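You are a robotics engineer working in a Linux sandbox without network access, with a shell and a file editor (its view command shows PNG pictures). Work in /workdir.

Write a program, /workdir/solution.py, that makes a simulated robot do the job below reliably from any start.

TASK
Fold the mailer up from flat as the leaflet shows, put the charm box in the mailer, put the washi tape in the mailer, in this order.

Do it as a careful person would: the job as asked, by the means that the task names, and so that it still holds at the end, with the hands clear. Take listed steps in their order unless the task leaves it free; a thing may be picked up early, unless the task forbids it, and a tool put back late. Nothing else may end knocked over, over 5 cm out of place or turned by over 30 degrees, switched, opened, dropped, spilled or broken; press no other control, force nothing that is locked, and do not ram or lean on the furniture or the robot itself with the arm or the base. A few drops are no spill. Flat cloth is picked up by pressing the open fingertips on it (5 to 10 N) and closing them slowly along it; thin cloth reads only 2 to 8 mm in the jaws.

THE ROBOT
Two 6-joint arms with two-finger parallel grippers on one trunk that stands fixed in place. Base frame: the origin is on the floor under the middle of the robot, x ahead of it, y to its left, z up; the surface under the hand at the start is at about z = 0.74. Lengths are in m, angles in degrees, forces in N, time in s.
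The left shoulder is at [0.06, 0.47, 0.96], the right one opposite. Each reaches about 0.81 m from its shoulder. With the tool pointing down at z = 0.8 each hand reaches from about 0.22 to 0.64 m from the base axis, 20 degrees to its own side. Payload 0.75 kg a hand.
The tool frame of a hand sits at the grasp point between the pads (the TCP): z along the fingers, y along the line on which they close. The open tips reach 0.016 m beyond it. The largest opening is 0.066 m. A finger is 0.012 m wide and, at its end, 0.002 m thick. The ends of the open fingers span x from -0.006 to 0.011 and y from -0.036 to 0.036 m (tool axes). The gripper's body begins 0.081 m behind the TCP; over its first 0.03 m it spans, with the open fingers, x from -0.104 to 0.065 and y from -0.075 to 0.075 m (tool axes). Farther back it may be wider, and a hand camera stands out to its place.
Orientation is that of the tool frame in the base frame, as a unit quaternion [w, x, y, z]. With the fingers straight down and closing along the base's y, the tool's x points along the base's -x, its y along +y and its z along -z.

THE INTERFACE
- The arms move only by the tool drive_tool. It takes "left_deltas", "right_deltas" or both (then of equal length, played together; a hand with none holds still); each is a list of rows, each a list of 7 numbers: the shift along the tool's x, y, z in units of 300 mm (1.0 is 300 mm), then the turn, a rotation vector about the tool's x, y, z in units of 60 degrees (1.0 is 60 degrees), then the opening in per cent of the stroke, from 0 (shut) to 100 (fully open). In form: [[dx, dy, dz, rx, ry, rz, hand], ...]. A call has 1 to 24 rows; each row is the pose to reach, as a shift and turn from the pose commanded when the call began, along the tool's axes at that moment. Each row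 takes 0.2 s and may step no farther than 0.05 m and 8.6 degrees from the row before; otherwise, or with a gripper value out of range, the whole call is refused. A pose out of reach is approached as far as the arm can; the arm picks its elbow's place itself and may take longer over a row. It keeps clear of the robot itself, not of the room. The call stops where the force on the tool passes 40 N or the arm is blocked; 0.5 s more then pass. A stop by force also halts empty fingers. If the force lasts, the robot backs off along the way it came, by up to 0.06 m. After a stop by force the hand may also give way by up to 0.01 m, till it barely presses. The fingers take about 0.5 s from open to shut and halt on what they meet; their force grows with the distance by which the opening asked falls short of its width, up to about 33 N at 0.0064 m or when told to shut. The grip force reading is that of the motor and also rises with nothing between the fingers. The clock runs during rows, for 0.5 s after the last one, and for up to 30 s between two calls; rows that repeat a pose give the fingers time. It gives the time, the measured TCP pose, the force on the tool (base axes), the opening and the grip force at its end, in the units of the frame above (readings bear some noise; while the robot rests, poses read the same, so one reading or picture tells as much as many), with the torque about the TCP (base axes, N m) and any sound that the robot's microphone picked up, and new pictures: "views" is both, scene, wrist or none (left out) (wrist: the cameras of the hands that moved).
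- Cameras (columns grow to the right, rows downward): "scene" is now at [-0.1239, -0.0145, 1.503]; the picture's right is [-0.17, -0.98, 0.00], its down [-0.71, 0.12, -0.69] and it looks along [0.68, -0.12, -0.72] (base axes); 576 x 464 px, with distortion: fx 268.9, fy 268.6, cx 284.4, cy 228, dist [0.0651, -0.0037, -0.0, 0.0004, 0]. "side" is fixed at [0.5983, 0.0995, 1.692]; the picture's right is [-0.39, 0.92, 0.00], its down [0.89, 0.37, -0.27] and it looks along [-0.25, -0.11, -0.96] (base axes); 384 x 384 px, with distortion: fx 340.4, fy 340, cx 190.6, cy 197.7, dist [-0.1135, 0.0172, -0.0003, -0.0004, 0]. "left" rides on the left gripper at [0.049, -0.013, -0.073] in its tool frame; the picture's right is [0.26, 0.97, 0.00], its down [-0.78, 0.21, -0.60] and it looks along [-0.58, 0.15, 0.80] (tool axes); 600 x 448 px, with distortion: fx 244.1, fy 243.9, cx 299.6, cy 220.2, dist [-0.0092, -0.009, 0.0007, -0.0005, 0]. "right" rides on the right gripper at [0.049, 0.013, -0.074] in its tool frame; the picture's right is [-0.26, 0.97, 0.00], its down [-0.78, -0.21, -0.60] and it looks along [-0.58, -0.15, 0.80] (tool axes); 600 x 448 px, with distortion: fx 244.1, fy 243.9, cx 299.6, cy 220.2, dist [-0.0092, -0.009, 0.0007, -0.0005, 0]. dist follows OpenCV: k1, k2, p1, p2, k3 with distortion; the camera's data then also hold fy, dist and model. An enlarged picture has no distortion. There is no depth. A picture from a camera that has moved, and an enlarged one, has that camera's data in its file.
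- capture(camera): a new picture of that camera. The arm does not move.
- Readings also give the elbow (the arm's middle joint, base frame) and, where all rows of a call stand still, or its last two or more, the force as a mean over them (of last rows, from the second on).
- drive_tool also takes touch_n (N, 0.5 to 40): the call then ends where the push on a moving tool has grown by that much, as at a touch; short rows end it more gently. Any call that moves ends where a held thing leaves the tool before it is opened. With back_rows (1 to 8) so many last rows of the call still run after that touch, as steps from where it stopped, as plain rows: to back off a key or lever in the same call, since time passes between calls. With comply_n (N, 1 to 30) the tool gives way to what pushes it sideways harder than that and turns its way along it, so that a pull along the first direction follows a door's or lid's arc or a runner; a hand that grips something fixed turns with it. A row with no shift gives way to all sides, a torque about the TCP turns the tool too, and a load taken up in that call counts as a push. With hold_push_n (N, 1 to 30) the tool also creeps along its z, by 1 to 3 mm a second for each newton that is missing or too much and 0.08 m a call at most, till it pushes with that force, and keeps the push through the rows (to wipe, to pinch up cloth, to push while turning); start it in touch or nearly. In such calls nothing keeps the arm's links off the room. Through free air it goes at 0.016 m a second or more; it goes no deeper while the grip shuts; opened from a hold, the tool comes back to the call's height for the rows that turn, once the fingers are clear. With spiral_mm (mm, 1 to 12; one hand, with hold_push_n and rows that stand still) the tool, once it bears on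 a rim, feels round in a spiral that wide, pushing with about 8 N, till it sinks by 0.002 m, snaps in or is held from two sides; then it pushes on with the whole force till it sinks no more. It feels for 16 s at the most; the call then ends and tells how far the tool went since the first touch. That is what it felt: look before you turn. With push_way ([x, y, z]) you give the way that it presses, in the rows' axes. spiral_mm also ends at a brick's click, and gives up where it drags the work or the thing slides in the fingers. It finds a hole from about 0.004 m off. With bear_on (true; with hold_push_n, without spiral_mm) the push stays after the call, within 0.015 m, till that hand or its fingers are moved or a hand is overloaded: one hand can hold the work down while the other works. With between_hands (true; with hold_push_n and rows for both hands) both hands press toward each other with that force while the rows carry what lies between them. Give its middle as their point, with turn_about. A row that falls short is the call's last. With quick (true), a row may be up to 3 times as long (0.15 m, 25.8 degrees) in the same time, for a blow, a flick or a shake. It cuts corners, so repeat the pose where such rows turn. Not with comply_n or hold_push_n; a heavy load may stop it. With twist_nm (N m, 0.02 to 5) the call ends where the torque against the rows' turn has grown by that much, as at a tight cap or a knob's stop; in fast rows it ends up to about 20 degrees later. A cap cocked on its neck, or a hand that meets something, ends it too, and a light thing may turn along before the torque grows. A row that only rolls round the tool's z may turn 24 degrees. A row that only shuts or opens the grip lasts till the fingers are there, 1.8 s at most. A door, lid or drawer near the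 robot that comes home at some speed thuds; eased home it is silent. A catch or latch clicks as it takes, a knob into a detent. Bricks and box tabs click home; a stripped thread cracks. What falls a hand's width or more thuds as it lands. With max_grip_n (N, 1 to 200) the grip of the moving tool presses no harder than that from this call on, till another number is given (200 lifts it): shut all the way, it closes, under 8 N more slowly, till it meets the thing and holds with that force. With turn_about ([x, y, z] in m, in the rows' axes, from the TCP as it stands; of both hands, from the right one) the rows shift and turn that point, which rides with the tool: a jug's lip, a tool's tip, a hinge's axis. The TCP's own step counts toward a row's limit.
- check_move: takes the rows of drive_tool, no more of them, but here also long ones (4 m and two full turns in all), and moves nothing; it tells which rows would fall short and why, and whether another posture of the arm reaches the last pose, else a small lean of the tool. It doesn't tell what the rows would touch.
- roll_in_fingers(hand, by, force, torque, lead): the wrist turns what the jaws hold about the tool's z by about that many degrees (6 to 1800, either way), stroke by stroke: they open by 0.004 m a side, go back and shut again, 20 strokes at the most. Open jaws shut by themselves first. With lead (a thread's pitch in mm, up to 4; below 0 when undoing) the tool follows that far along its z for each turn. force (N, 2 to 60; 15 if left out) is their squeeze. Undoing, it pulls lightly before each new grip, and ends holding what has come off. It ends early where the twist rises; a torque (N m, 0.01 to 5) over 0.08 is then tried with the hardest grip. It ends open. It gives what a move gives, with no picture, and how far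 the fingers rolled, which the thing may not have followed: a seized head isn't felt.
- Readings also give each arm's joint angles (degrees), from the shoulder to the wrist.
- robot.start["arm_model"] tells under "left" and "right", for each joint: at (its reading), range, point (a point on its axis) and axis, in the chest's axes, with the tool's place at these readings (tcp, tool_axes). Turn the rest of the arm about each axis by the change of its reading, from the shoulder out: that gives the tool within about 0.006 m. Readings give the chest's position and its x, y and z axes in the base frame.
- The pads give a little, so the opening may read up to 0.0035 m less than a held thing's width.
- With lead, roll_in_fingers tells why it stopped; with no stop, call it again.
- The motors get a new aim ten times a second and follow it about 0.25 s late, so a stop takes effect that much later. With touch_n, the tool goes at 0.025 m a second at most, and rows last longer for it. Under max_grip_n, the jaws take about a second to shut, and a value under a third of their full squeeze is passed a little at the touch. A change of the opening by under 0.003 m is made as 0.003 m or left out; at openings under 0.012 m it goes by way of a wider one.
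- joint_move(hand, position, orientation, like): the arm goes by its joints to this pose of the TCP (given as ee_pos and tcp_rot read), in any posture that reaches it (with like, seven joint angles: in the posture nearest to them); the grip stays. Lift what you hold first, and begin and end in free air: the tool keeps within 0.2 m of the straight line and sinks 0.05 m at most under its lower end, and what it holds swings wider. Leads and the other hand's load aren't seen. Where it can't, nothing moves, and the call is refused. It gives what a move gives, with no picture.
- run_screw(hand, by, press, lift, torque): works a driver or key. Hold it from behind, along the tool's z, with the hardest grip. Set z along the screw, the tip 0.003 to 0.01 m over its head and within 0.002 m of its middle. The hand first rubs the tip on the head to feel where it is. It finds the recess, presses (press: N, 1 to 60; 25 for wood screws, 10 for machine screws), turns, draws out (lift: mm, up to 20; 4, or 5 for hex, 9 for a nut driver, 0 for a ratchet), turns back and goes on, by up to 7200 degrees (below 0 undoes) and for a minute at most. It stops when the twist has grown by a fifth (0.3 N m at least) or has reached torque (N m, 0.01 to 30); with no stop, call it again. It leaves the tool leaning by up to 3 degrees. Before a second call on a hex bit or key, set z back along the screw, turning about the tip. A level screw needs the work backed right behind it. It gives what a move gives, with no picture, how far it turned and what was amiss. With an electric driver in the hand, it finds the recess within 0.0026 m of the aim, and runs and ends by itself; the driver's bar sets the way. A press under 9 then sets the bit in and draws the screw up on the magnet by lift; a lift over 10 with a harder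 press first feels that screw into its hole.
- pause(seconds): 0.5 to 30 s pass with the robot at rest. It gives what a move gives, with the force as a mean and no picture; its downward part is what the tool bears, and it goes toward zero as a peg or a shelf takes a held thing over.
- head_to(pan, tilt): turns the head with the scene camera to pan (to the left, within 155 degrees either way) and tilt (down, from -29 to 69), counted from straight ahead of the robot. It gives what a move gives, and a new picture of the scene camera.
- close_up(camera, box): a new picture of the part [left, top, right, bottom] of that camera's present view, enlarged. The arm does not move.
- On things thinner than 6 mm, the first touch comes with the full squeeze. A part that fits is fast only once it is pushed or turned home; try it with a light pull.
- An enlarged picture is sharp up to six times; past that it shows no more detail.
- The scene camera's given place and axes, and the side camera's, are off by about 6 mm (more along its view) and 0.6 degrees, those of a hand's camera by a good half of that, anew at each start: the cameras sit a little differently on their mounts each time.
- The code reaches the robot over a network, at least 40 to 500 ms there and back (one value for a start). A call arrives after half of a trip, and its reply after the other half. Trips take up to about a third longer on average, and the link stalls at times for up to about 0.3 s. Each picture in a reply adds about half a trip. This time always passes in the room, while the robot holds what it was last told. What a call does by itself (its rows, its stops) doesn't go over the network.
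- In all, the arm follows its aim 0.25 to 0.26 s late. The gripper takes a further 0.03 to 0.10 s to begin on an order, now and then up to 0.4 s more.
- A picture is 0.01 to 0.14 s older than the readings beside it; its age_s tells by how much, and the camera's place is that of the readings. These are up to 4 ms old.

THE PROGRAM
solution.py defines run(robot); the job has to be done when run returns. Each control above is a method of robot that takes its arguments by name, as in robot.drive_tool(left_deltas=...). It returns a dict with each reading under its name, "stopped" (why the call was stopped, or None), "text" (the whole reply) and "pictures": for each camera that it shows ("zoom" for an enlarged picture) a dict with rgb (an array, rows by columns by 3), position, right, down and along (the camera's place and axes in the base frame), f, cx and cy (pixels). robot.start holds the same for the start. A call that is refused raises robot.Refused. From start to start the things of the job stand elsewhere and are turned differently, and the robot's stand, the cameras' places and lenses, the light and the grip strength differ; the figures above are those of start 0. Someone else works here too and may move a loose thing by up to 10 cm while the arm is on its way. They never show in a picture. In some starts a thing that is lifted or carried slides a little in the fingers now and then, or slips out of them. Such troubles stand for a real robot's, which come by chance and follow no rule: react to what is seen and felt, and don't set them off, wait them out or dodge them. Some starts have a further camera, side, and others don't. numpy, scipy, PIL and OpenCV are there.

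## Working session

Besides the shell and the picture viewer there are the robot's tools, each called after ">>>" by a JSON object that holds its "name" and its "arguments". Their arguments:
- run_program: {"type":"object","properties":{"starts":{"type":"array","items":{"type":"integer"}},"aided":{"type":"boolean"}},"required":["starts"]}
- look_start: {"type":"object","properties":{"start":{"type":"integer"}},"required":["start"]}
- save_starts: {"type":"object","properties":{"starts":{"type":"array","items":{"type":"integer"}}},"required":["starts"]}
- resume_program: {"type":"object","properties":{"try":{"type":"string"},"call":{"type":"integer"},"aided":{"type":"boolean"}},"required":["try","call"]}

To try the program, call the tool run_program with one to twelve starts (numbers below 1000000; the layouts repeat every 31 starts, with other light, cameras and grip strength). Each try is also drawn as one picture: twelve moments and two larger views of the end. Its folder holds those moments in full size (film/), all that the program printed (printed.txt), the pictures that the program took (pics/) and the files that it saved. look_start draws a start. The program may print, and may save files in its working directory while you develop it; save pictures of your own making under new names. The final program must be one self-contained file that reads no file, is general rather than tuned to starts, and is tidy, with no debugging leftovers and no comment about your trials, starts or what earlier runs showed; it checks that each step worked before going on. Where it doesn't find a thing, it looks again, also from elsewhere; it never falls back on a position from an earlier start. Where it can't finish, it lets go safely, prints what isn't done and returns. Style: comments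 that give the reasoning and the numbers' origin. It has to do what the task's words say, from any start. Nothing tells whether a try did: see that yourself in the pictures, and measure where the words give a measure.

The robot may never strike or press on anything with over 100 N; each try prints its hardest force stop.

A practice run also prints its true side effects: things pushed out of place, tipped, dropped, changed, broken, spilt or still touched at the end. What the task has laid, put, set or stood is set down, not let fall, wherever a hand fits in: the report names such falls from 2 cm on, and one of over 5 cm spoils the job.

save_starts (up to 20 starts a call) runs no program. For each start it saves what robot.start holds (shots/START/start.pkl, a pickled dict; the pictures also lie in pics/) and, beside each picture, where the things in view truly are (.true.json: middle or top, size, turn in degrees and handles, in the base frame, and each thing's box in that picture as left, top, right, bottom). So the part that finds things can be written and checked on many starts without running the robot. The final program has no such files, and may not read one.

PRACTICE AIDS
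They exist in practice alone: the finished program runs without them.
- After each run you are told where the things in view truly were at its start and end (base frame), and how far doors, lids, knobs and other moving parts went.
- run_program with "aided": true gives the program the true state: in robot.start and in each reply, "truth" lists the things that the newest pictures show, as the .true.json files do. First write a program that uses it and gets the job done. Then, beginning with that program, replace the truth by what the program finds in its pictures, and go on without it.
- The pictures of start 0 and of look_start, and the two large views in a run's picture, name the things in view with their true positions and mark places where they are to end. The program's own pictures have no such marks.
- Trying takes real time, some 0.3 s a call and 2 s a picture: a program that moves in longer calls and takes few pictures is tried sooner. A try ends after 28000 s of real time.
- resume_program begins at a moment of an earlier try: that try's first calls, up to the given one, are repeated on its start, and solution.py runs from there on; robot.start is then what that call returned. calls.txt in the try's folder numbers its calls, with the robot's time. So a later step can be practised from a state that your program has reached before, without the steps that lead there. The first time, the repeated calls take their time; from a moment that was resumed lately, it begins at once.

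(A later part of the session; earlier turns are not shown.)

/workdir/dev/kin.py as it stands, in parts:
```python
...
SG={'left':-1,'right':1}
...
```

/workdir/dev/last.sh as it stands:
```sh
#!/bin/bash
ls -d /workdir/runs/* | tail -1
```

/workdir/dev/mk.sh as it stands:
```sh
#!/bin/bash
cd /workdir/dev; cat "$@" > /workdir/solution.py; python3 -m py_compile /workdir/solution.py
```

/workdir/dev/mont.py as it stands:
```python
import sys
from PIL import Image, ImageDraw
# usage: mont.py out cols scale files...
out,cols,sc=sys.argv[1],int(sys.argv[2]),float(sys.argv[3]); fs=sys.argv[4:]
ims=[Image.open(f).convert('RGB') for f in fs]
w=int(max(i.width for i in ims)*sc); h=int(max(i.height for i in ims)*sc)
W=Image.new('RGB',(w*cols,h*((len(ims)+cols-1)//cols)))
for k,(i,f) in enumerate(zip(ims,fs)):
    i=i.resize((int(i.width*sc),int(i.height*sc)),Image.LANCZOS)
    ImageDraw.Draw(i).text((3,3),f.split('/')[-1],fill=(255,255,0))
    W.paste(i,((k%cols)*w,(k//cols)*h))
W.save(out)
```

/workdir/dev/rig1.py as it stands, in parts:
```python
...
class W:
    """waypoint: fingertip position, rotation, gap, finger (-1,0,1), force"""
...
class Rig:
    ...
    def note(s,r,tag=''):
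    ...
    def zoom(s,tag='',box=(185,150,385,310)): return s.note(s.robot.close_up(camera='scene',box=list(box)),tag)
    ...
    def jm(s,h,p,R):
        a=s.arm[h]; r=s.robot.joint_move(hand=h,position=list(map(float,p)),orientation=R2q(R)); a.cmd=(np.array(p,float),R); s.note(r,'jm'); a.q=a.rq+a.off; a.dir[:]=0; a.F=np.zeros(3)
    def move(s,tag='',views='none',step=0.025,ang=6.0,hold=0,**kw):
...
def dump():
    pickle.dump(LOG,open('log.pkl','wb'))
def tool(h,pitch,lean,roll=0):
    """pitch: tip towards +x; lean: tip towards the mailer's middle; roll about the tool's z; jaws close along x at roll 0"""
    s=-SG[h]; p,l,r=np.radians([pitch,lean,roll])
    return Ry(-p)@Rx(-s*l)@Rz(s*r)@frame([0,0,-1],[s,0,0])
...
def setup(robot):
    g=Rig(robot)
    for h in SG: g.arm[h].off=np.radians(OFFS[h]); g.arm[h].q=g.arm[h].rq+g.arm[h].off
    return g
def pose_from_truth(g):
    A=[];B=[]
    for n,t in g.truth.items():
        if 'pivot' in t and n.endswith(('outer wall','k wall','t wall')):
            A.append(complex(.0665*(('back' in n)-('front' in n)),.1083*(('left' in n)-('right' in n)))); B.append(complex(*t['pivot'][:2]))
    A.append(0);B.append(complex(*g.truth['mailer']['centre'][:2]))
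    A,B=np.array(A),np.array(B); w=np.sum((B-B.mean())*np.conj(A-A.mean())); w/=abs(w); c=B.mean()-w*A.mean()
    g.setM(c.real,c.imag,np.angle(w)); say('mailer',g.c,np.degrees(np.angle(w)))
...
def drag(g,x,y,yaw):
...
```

View /workdir/pics/m1.png

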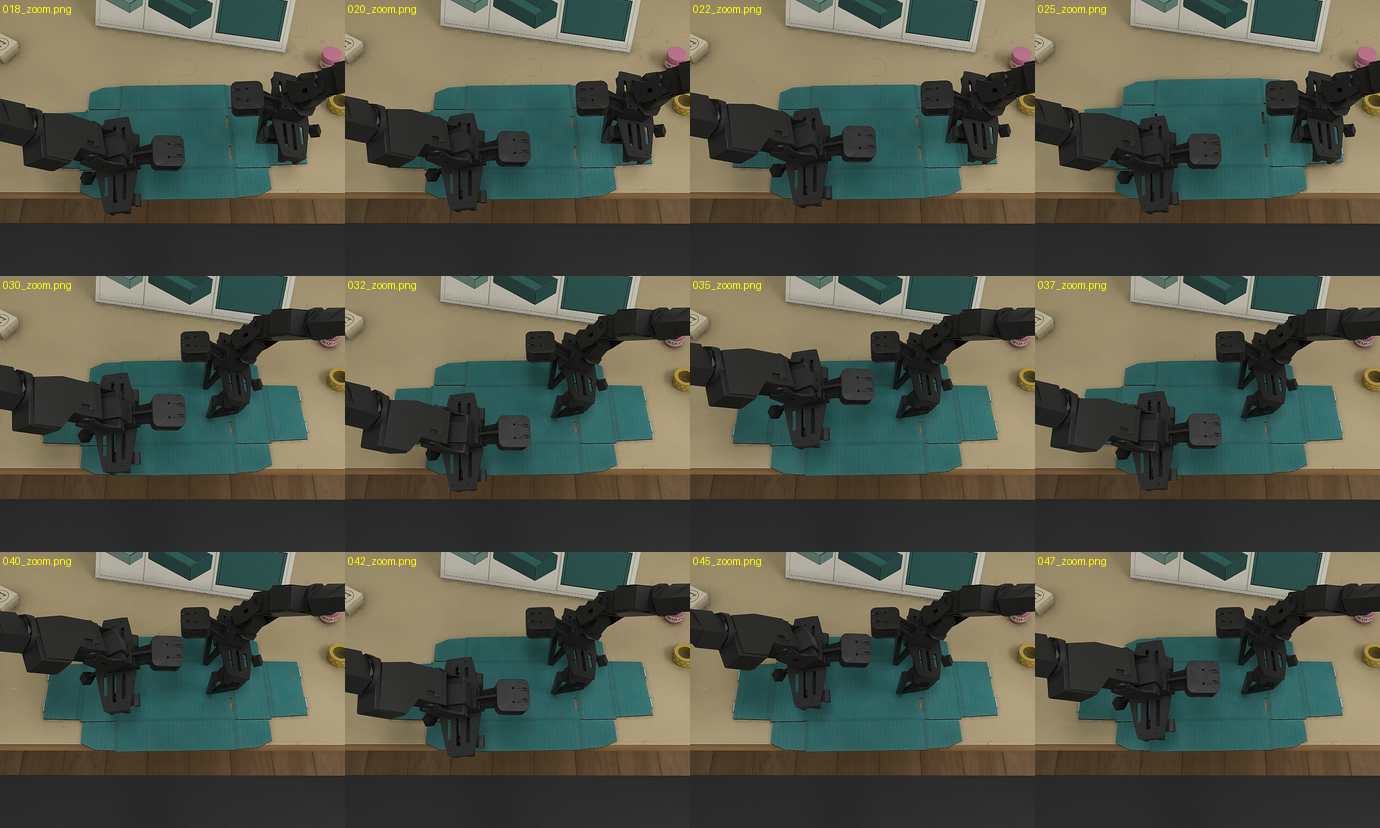

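```bash
cd /workdir/dev; cat > e4.py <<'E'
def run(robot):
    g=setup(robot)
    g.note(robot.head_to(pan=0,tilt=55))
    for h in SG: g.jm(h,[0.36,-0.3*SG[h],.92],tool(h,10,20))
    g.zoom(); pose_from_truth(g)
    drag(g,.35,0,0)
    h='right'; Rr=tool(h,0,25); H=lambda z,F=0:W([.025,-.06,z],Rr,STROKE,0,(0,0,-F))
    g.move('hold',right=[H(.03)])
    g.move('hold',right=[H(.005),H(.005,12)],step=.008)
    R=tool('left',18,15); L=lambda x,z,F=(0,0,0):W([x,.07,z],R,STROKE,-1,F)
    g.move('pre',left=[L(-.14,.04),L(-.14,-.012),L(-.121,-.012)],views='wrist')
    for x,z in((-.12,-.005),(-.119,.003),(-.118,.012),(-.114,.022)):
        g.move('lift',left=[L(x,z)],step=.003,views='wrist')
    R=tool('left',25,15)
    arc=lambda a,r=.05:L(-.0665-r*np.cos(np.radians(a)),.0045+r*np.sin(np.radians(a)))
    for a0,a1 in((25,45),(20,90),(40,120),(70,150)):
        g.move('arc',left=[arc(a) for a in range(a0,a1+1,5)],step=.01)
        g.zoom()
        g.move('back',left=[arc(a) for a in range(a1,max(a1-90,5)-1,-10)],step=.01)
        g.zoom()
    g.note(robot.pause(seconds=20))
    g.zoom()
    dump()
E
./mk.sh kin.py rig1.py e4.py
```

```text
(no output)
```

>>> {"name": "run_program", "arguments": {"starts": [2], "aided": true}}

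```text
start 2: the program ran to its end; ended at 86 s after 36 calls; force stops 0; side effects: kit box is still touched; picture: runs/011_start2/film.png
truly, at the start (base frame, m): mailer middle [0.482, -0.019, 0.741], turned -91.0 degrees; charm box middle [0.616, 0.357, 0.753], turned 58.0 degrees; mailer inside top [0.486, -0.019, 0.743], turned -91.0 degrees; washi tape middle [0.471, -0.331, 0.75], turned 118.0 degrees; mailer right front ear middle [0.382, -0.151, 0.741], turned to 0.0 degrees (shut 90.0, open 0.0); mailer right outer wall middle [0.479, -0.159, 0.741], turned to 0.0 degrees (shut 90.0, open 0.0); mailer right wall top middle [0.478, -0.193, 0.741], turned to 0.0 degrees (shut 90.0, open 0.0); mailer front wall middle [0.384, -0.016, 0.741], turned to 0.0 degrees (shut 90.0, open 0.0); mailer right inner wall middle [0.477, -0.228, 0.741], turned to 0.0 degrees (shut 90.0, open 0.0); mailer right back ear middle [0.576, -0.156, 0.741], turned to 0.0 degrees (shut 90.0, open 0.0); sequin pot middle [0.58, -0.33, 0.759], turned -90.0 degrees; mailer left front ear middle [0.389, 0.119, 0.741], turned to 0.0 degrees (shut 90.0, open 0.0); mailer back wall middle [0.581, -0.021, 0.741], turned to 0.0 degrees (shut 90.0, open 0.0)
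truly, at the end (base frame, m): mailer middle [0.381, -0.008, 0.741], turned -87.0 degrees; charm box middle [0.616, 0.357, 0.753], turned 58.0 degrees; mailer inside top [0.385, -0.007, 0.743], turned -87.0 degrees; washi tape middle [0.471, -0.331, 0.75], turned 118.0 degrees; mailer right outer wall middle [0.388, -0.147, 0.741], turned to 0.0 degrees (shut 90.0, open 0.0); mailer back wall middle [0.479, -0.003, 0.742], turned to 0.0 degrees (shut 90.0, open 0.0); mailer right back ear middle [0.484, -0.138, 0.742], turned to 0.0 degrees (shut 90.0, open 0.0); mailer right wall top middle [0.39, -0.182, 0.742], turned to 0.2 degrees (shut 90.0, open 0.0); mailer left front ear middle [0.278, 0.123, 0.742], turned to 0.0 degrees (shut 90.0, open 0.0); mailer front wall middle [0.283, -0.012, 0.742], turned to 0.0 degrees (shut 90.0, open 0.0); mailer right front ear middle [0.291, -0.147, 0.742], turned to 0.0 degrees (shut 90.0, open 0.0); mailer right inner wall middle [0.391, -0.216, 0.742], turned to 0.1 degrees (shut 90.0, open 0.0); mailer left outer wall middle [0.375, 0.132, 0.742], turned to 0.1 degrees (shut 90.0, open 0.0); mailer left wall top middle [0.373, 0.167, 0.742], turned to 0.3 degrees (shut 90.0, open 0.0); mailer left inner wall middle [0.372, 0.201, 0.742], turned to -0.0 degrees (shut 90.0, open 0.0); mailer left back ear middle [0.472, 0.132, 0.742], turned to 0.0 degrees (shut 90.0, open 0.0)
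truly, parts that move: mailer right front ear turns from 90 (shut) to 0 (open) degrees: 0 at the start, 0 to 0 on the way, 0 at the end; mailer right outer wall turns from 90 (shut) to 0 (open) degrees: 0 at the start, 0 to 0 on the way, 0 at the end; mailer right wall top turns from 90 (shut) to 0 (open) degrees: 0 at the start, 0 to 0.2 on the way, 0.2 at the end; mailer front wall turns from 90 (shut) to 0 (open) degrees: 0 at the start, 0 to 0 on the way, 0 at the end; mailer right inner wall turns from 90 (shut) to 0 (open) degrees: 0 at the start, 0 to 0.1 on the way, 0.1 at the end; mailer right back ear turns from 90 (shut) to 0 (open) degrees: 0 at the start, 0 to 0 on the way, 0 at the end; mailer left front ear turns from 90 (shut) to 0 (open) degrees: 0 at the start, 0 to 0.1 on the way, 0 at the end; mailer back wall turns from 90 (shut) to 0 (open) degrees: 0 at the start, 0 to 0 on the way, 0 at the end
```

```bash
cd $(/workdir/dev/last.sh); tail -n +17 log.txt | cut -c1-110; cd pics; python3 /workdir/dev/mont.py /workdir/pics/m1.png 4 .6 $(ls *left.png | tail -5)  $(ls *zoom.png | tail -8|head -7) 
```

```text
   #11  truth [0.381, -0.007, 0.742] -87.0 0 
mailer [ 0.3814 -0.007   0.74  ] 2.440019029746573
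#12 hold r t=21.2 tip=[ 23.2 -57.9  30.1] err=[-1.8  2.1  0.1] rot=0.2 F=[-5.0, -2.6, 2.6] gap=0.0661 q=[ 43. 
#13 hold r t=23.5 tip=[ 25.9 -57.7   5.4] err=[0.9 2.3 0.4] rot=1.1 F=[-1.6, 1.9, 13.0] gap=0.0661 q=[ 43.  42
   #14 pre truth [0.381, -0.007, 0.741] -87.0 0 
    ["left hand out of reach, approached as far as the arm can: row 7 (row 7: the arm would meet the robot's b
#14 pre l t=25.9 tip=[-139.4   67.    27. ] err=[-18.4  -3.   39. ] rot=1.6 F=[-5.8, 16.6, 30.3] gap=0.0657 q=
   #15 lift truth [0.381, -0.007, 0.741] -87.0 0 
#15 lift l t=27.5 tip=[-139.    67.5   29.5] err=[-19.   -2.5  34.5] rot=0.9 F=[0.0, 2.6, 5.9] gap=0.0657 q=[ 
   #16 lift truth [0.381, -0.007, 0.741] -87.0 0 
#16 lift l t=29.2 tip=[-139.6   69.8   29.7] err=[-20.6  -0.2  26.7] rot=0.4 F=[-1.2, 0.7, -2.1] gap=0.0657 q=
   #17 lift truth [0.381, -0.007, 0.741] -87.0 0 
#17 lift l t=31.1 tip=[-140.5   71.3   36. ] err=[-22.5   1.3  24. ] rot=0.5 F=[0.1, -1.5, -3.7] gap=0.0657 q=
   #18 lift truth [0.381, -0.007, 0.741] -87.0 0 
#18 lift l t=33.0 tip=[-137.4   72.5   44.6] err=[-23.4   2.5  22.6] rot=0.7 F=[-0.5, 0.4, -3.7] gap=0.0657 q=
#19 arc l t=35.3 tip=[-124.7   71.6   62.2] err=[-22.8   1.6  22.3] rot=0.8 F=[0.5, 0.1, -4.4] gap=0.0657 q=[ 
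   #20  truth [0.381, -0.007, 0.741] -87.0 0 
    ["left hand out of reach, approached as far as the arm can: row 5 (row 5: the arm would meet the robot's b
#21 back l t=37.8 tip=[-136.7   73.2   36.6] err=[-20.4   3.2  27.7] rot=0.6 F=[-0.4, 1.8, 8.3] gap=0.0657 q=[
   #22  truth [0.381, -0.007, 0.741] -87.0 0 
#23 arc l t=42.4 tip=[-89.2  73.8  80. ] err=[-22.7   3.8  25.5] rot=0.8 F=[-3.3, 4.2, 0.9] gap=0.0657 q=[ 62.
   #24  truth [0.381, -0.007, 0.741] -87.0 0 
#25 back l t=45.7 tip=[-138.1   75.1   39.8] err=[-22.3   5.1  26.6] rot=0.9 F=[0.5, 0.2, 2.8] gap=0.0657 q=[ 
   #26  truth [0.381, -0.007, 0.741] -87.0 0 
#27 arc l t=51.1 tip=[-64.6  73.2  72.8] err=[-23.1   3.2  25. ] rot=0.9 F=[-2.3, 4.5, 0.5] gap=0.0657 q=[ 59.
   #28  truth [0.381, -0.007, 0.741] -87.0 0 
#29 back l t=54.6 tip=[-130.6   75.    55.7] err=[-20.8   5.   26.2] rot=0.8 F=[0.5, -1.3, 2.2] gap=0.0657 q=[
   #30  truth [0.381, -0.007, 0.741] -87.0 0 
#31 arc l t=60.1 tip=[-45.9  72.9  55.9] err=[-22.7   2.9  26.4] rot=1.0 F=[-4.1, 3.9, 1.0] gap=0.0657 q=[ 57.
   #32  truth [0.381, -0.007, 0.741] -87.0 0 
#33 back l t=63.6 tip=[-112.3   72.9   74. ] err=[-20.8   2.9  26.2] rot=0.5 F=[2.0, -4.1, -1.1] gap=0.0657 q=
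   #34  truth [0.381, -0.007, 0.741] -87.0 0 
   #36  truth [0.381, -0.008, 0.741] -87.0 0 
```

View /workdir/pics/m1.png

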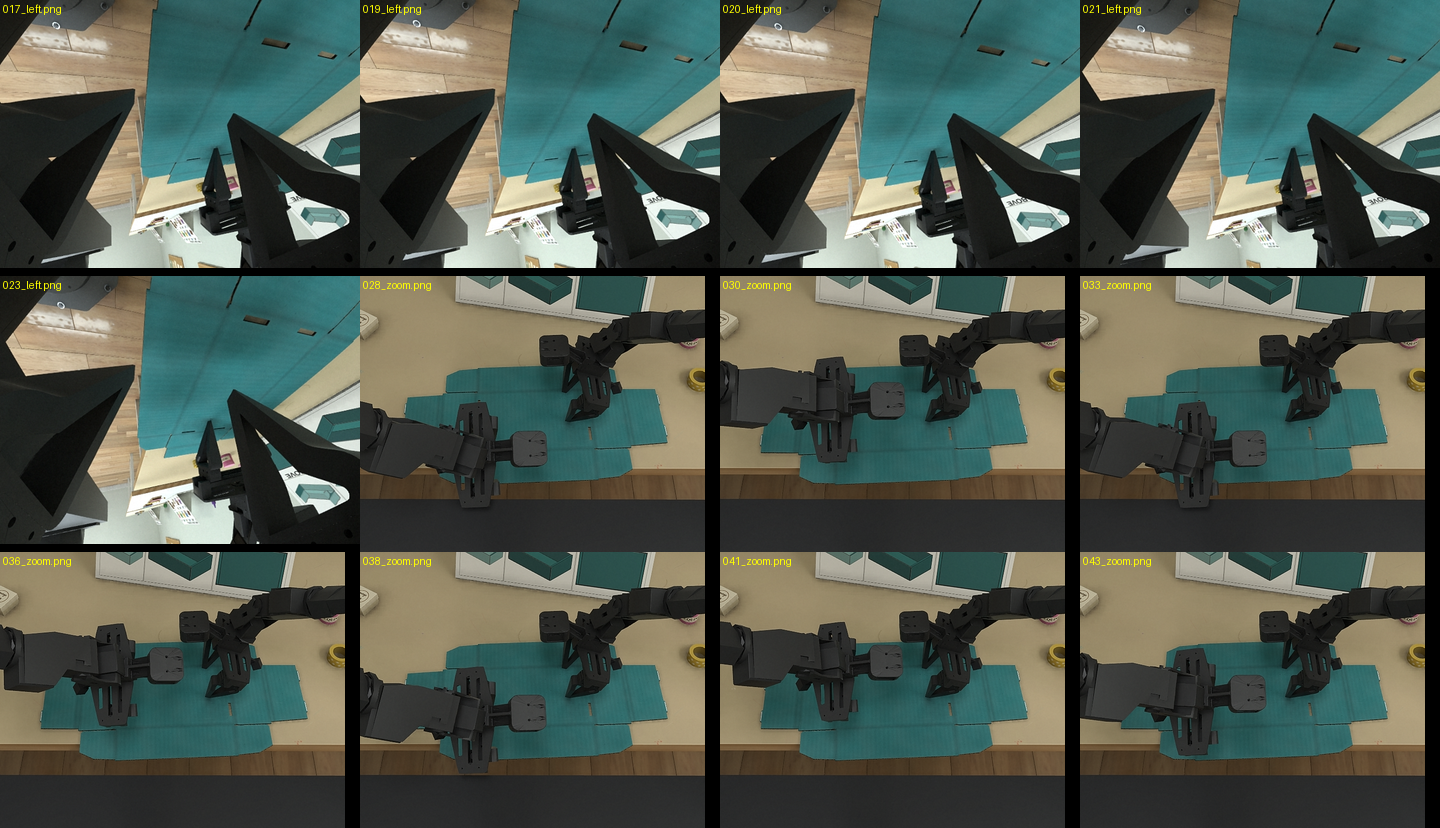

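```bash
cd /workdir; ls; ls dev; cat dev/kin.py; cat dev/rig1.py; cat dev/e4.py; cat dev/mk.sh dev/last.sh
```

```text
__pycache__
dev
pics
runs
shots
show.py
solution.py
start0
cal1.pkl
cal1.py
cal2.py
cal3.py
cal4.py
dims.py
e1.py
e2.py
e3.py
e4.py
kin.py
last.sh
lib0.py
mk.sh
mont.py
pnp.py
rect.py
rig0.py
rig1.py
import numpy as np, time, pickle, cv2
from scipy.spatial.transform import Rotation as Rot
np.set_printoptions(precision=4,suppress=True,linewidth=200)
def q2R(q): return Rot.from_quat([q[1],q[2],q[3],q[0]]).as_matrix()
def R2q(R):
    x,y,z,w=Rot.from_matrix(R).as_quat(); return [float(w),float(x),float(y),float(z)]
def rv(R): return cv2.Rodrigues(np.ascontiguousarray(R))[0].ravel()
def ex(v): return cv2.Rodrigues(np.asarray(v,float))[0]
def unit(v):
    v=np.asarray(v,float); return v/np.linalg.norm(v)
def frame(z,y):
    z=unit(z); y=np.asarray(y,float); y=unit(y-z*(y@z)); return np.column_stack([np.cross(y,z),y,z])
def Rz(a): c,s=np.cos(a),np.sin(a); return np.array([[c,-s,0],[s,c,0],[0,0,1]])
def Ry(a): c,s=np.cos(a),np.sin(a); return np.array([[c,0,s],[0,1,0],[-s,0,c]])
def Rx(a): c,s=np.cos(a),np.sin(a); return np.array([[1,0,0],[0,c,-s],[0,s,c]])
DOWN=frame([0,0,-1],[0,1,0])
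SG={'left':-1,'right':1}
L1,OFF,L2,L3=np.hypot(.06,.3),np.arctan2(.06,.3),.3,.1997
LO=np.radians([-175,-104,13,-175,-105,-175]); HI=np.radians([175,70,178,175,126,175])
def shoulder(h): return np.array([.06,-.47*SG[h],.96])
def chain(h,q):
    s=SG[h]; A=Rz(s*q[0]); B=A@Ry(q[1]); C=B@Ry(q[2]); D=C@Rz(s*q[3]); E=D@Ry(q[4]); F=E@Rz(s*q[5])
    o=shoulder(h); e=o+B@[.06,0,.3]; w=e+C[:,2]*L2; p=w+F[:,2]*L3
    return p,F,np.array([o,o,e,w,w,w]),np.array([s*A[:,2],B[:,1],C[:,1],s*D[:,2],E[:,1],s*F[:,2]])
def fk(h,q): return chain(h,q)[:2]
def jac(h,q):
    p,_,o,a=chain(h,q); return np.vstack([np.cross(a,p-o).T,a.T])
def ik(h,p,R,near=None):
    """returns q, margin (rad; <0 where out of range)"""
    s=SG[h]; d=p-L3*R[:,2]-shoulder(h); r=np.hypot(d[0],d[1]); D=np.linalg.norm(d)
    c=(D*D-L1*L1-L2*L2)/(2*L1*L2); bend=np.arccos(np.clip(c,-1,1))
    up=np.arctan2(r,d[2])-np.arctan2(L2*np.sin(bend),L1+L2*np.cos(bend))
    q=np.array([s*np.arctan2(d[1],d[0]),up-OFF,bend+OFF,0,0,0])
    W=(Rz(s*q[0])@Ry(q[1]+q[2])).T@R
    a=np.arctan2(W[1,2],W[0,2]); b=np.arccos(np.clip(W[2,2],-1,1)); g=np.arctan2(W[2,1],-W[2,0])
    wrap=lambda x:(x+np.pi)%(2*np.pi)-np.pi
    sols=[np.r_[q[:3],s*a,b,s*g],np.r_[q[:3],wrap(s*a+np.pi),-b,wrap(s*g+np.pi)]]
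    if near is None: q=sols[0]
    else:
        sols=[near+wrap(x-near) for x in sols]; q=min(sols,key=lambda x:np.abs(x-near).sum())
    return q,min((q-LO).min(),(HI-q).min(),1-c if c>1 else 9)
def jr(r,h): return np.radians(np.delete(r[h+'_joint angles'],2))
LOG=[]; TXT=open('log.txt','w')
def say(*a): print(*a,file=TXT,flush=True)
TABLE=.74; TIP=.016; STROKE=.066
SAG=np.radians([0,.14,.16,.6,.5,0]); FRIC=np.radians([.22,.75,.52,.25,.2,.35]); KJ=np.array([100,220,200,15,35,12.])
def grav(h,q):
    p,F,o,a=chain(h,q); e,w=o[2],o[3]; t=np.zeros(6)
    for m,c,n in((0.8,(o[0]+e)/2,2),(0.9,(e+w)/2,3),(0.9,w+F[:,2]*.07,6)):
        t[:n]+=(np.cross(c-o[:n],[0,0,-9.81*m])*a[:n]).sum(1)
    return t
class Arm:
    def __init__(s,h,r):
        s.h=h; s.off=np.zeros(6); s.dir=np.zeros(6); s.trim=np.zeros(6)
        s.read(r); s.cmd=(s.rp,s.rR); s.q=s.rq.copy(); s.gap=float(np.clip(r[h+'_finger_gap'],0,STROKE)); s.F=np.zeros(3)
    def read(s,r):
        h=s.h; s.rp=np.array(r[h+'_ee_pos'],float); s.rR=q2R(r[h+'_tcp_rot']); s.rq=ik(h,s.rp,s.rR,jr(r,h))[0]; s.rgap=r[h+'_finger_gap']; s.rF=r[h+'_force']
    def true(s): return fk(s.h,s.rq+s.off)
    def aim(s): return fk(s.h,s.q)
    def row(s,p,R,F):
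        q,m=ik(s.h,p,R,s.q)
        s.dir=np.clip(s.dir+(q-s.q)/np.radians(.15),-1,1); s.q=q
        c=q-s.off-SAG*grav(s.h,q)+FRIC*s.dir+s.trim+jac(s.h,q)[:3].T@F/KJ
        if m<0 or (c>HI).any() or (c<LO).any(): s.bad=np.round(np.degrees(c))
        return fk(s.h,np.clip(c,LO+.002,HI-.002))
class W:
    """waypoint: fingertip position, rotation, gap, finger (-1,0,1), force"""
    def __init__(s,tip,R,gap=0.,finger=0,F=(0,0,0)):
        s.tip=np.array(tip,float); s.R=R; s.gap=gap; s.lever=np.array([0,finger*gap/2,TIP]); s.F=np.array(F,float)
class Rig:
    def __init__(s,robot):
        s.robot=robot; s.arm={h:Arm(h,robot.start) for h in SG}; s.n=0; s.c=np.zeros(3); s.M=np.eye(3); s.truth={}
        s.note(robot.start,'start'); s.n=0
    def note(s,r,tag=''):
        s.n+=1
        for h,a in s.arm.items():
            if h+'_ee_pos' in r: a.read(r)
        LOG.append((tag,{h:a.cmd for h,a in s.arm.items()},r))
        if r.get('pictures') and 'truth' in r:
            T={t['name']:t for t in r['truth']}; s.truth.update(T)
            o={''.join(w[0] for w in n.split()[1:]).upper():t['now'] for n,t in T.items() if 'now' in t}
            m=T.get('mailer',{})
            say(f"   #{s.n} {tag} truth",m.get('centre'),m.get('yaw'),m.get('tilt'),' '.join(f'{k}={v:.0f}' for k,v in sorted(o.items()) if abs(v)>.6))
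        for l in r['text'].split('\n'):
            if 'sound' in l or 'click' in l or 'thud' in l: say('   ',l)
        return r
    def zoom(s,tag='',box=(185,150,385,310)): return s.note(s.robot.close_up(camera='scene',box=list(box)),tag)
    def setM(s,x,y,yaw): s.c=np.array([x,y,TABLE]); s.M=Rz(yaw)
    def jm(s,h,p,R):
        a=s.arm[h]; r=s.robot.joint_move(hand=h,position=list(map(float,p)),orientation=R2q(R)); a.cmd=(np.array(p,float),R); s.note(r,'jm'); a.q=a.rq+a.off; a.dir[:]=0; a.F=np.zeros(3)
    def move(s,tag='',views='none',step=0.025,ang=6.0,hold=0,**kw):
        paths={h:kw.pop(h) for h in SG if h in kw}
        nw=len(next(iter(paths.values()))); rows={h:[] for h in paths}
        for h in paths: s.arm[h].bad=None
        for i in range(nw):
            n=1; seg={}
            for h in paths:
                a=s.arm[h]; w=paths[h][i]; p0,R0=a.aim(); t0=p0+R0@w.lever; t1=s.c+s.M@w.tip; dr=rv(R0.T@s.M@w.R)
                seg[h]=(t0,t1,R0,dr,a.F,s.M@w.F,w)
                n=max(n,np.linalg.norm(t1-t0)/step,np.degrees(np.linalg.norm(dr))/ang,np.linalg.norm(s.M@w.F-a.F)/4)
            n=int(np.ceil(n-1e-6))
            for h,(t0,t1,R0,dr,F0,F1,w) in seg.items():
                a=s.arm[h]
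                for k in np.arange(1,n+1)/n:
                    R=R0@ex(dr*k); rows[h].append((*a.row(t0+(t1-t0)*k-R@w.lever,R,F0+(F1-F0)*k),w.gap))
                a.F=F1; a.gap=w.gap
        for h in paths:
            rows[h]+=[rows[h][-1]]*hold
            if s.arm[h].bad is not None: say('UNREACHABLE',tag,h,s.arm[h].bad)
        # split steps that are too long for one row
        out={h:[] for h in paths}; prev={h:s.arm[h].cmd for h in paths}
        for i in range(len(next(iter(rows.values())))):
            n=int(np.ceil(max(max(np.linalg.norm(rows[h][i][0]-prev[h][0])/.048,np.degrees(np.linalg.norm(rv(prev[h][1].T@rows[h][i][1])))/8.3,1) for h in paths)))
            for h in paths:
                (p0,R0),(p,R,g)=prev[h],rows[h][i]
                out[h]+=[(p0+(p-p0)*k/n,R0@ex(rv(R0.T@R)*k/n),g) for k in range(1,n+1)]; prev[h]=(p,R)
        rows=out; N=len(next(iter(rows.values())))
        for b in range(0,N,24):
            args={}
            for h in paths:
                p0,R0=s.arm[h].cmd
                args[h+'_deltas']=[[*map(float,R0.T@(p-p0)/0.3),*map(float,np.degrees(rv(R0.T@R))/60),float(np.clip(g/STROKE*100,0,100))] for p,R,g in rows[h][b:b+24]]
            r=s.robot.drive_tool(views=views if b+24>=N else 'none',**args,**kw)
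            for h in paths: s.arm[h].cmd=rows[h][b:b+24][-1][:2]
            s.note(r,tag)
            extra=[l for l in r['text'].split('\n') if 'short' in l]
            if extra: say('   ',extra)
            if r['stopped']:
                for h in paths: a=s.arm[h]; a.cmd=(a.rp,a.rR); a.q=a.rq+a.off
                break
        for h in paths:
            a=s.arm[h]; w=paths[h][-1]; p,R=a.true(); t=s.M.T@(p+R@w.lever-s.c)
            say(f"#{s.n} {tag} {h[0]} t={r.get('t')} tip={np.round(t*1000,1)} err={np.round((t-w.tip)*1000,1)} rot={np.degrees(np.linalg.norm(rv(R.T@s.M@w.R))):.1f} F={a.rF} gap={a.rgap} q={np.round(np.degrees(a.rq))}",r['stopped'] or '')
        return r
def dump():
    pickle.dump(LOG,open('log.pkl','wb'))
def tool(h,pitch,lean,roll=0):
    """pitch: tip towards +x; lean: tip towards the mailer's middle; roll about the tool's z; jaws close along x at roll 0"""
    s=-SG[h]; p,l,r=np.radians([pitch,lean,roll])
    return Ry(-p)@Rx(-s*l)@Rz(s*r)@frame([0,0,-1],[s,0,0])
OFFS={'left':[2.1,-0.4,0.6,-3.6,-2.3,1.1],'right':[-0.9,0.5,-1.,1.6,1.9,-0.8]}
def setup(robot):
    g=Rig(robot)
    for h in SG: g.arm[h].off=np.radians(OFFS[h]); g.arm[h].q=g.arm[h].rq+g.arm[h].off
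    return g
def pose_from_truth(g):
    A=[];B=[]
    for n,t in g.truth.items():
        if 'pivot' in t and n.endswith(('outer wall','k wall','t wall')):
            A.append(complex(.0665*(('back' in n)-('front' in n)),.1083*(('left' in n)-('right' in n)))); B.append(complex(*t['pivot'][:2]))
    A.append(0);B.append(complex(*g.truth['mailer']['centre'][:2]))
    A,B=np.array(A),np.array(B); w=np.sum((B-B.mean())*np.conj(A-A.mean())); w/=abs(w); c=B.mean()-w*A.mean()
    g.setM(c.real,c.imag,np.angle(w)); say('mailer',g.c,np.degrees(np.angle(w)))
def tipnow(g,h,w):
    p,R=g.arm[h].true(); return g.M.T@(p+R@w.lever-g.c)
def drag(g,x,y,yaw):
    P=lambda z,F=0:{h:[W([0,-.15*SG[h],z],tool(h,10,20),F=(0,0,-F))] for h in SG}
    g.move('above',**P(.03))
    g.move('down',**P(.006),step=.008)
    g.move('press',**P(.006,4))
    g.setM(x,y,yaw)
    g.move('drag',**P(.006,4),step=.01)
    g.move('rel',**P(.006,0))
    g.move('up',**P(.04))
    g.zoom(); pose_from_truth(g)
def run(robot):
    g=setup(robot)
    g.note(robot.head_to(pan=0,tilt=55))
    for h in SG: g.jm(h,[0.36,-0.3*SG[h],.92],tool(h,10,20))
    g.zoom(); pose_from_truth(g)
    drag(g,.35,0,0)
    h='right'; Rr=tool(h,0,25); H=lambda z,F=0:W([.025,-.06,z],Rr,STROKE,0,(0,0,-F))
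    g.move('hold',right=[H(.03)])
    g.move('hold',right=[H(.005),H(.005,12)],step=.008)
    R=tool('left',18,15); L=lambda x,z,F=(0,0,0):W([x,.07,z],R,STROKE,-1,F)
    g.move('pre',left=[L(-.14,.04),L(-.14,-.012),L(-.121,-.012)],views='wrist')
    for x,z in((-.12,-.005),(-.119,.003),(-.118,.012),(-.114,.022)):
        g.move('lift',left=[L(x,z)],step=.003,views='wrist')
    R=tool('left',25,15)
    arc=lambda a,r=.05:L(-.0665-r*np.cos(np.radians(a)),.0045+r*np.sin(np.radians(a)))
    for a0,a1 in((25,45),(20,90),(40,120),(70,150)):
        g.move('arc',left=[arc(a) for a in range(a0,a1+1,5)],step=.01)
        g.zoom()
        g.move('back',left=[arc(a) for a in range(a1,max(a1-90,5)-1,-10)],step=.01)
        g.zoom()
    g.note(robot.pause(seconds=20))
    g.zoom()
    dump()
#!/bin/bash
cd /workdir/dev; cat "$@" > /workdir/solution.py; python3 -m py_compile /workdir/solution.py
#!/bin/bash
ls -d /workdir/runs/* | tail -1
```

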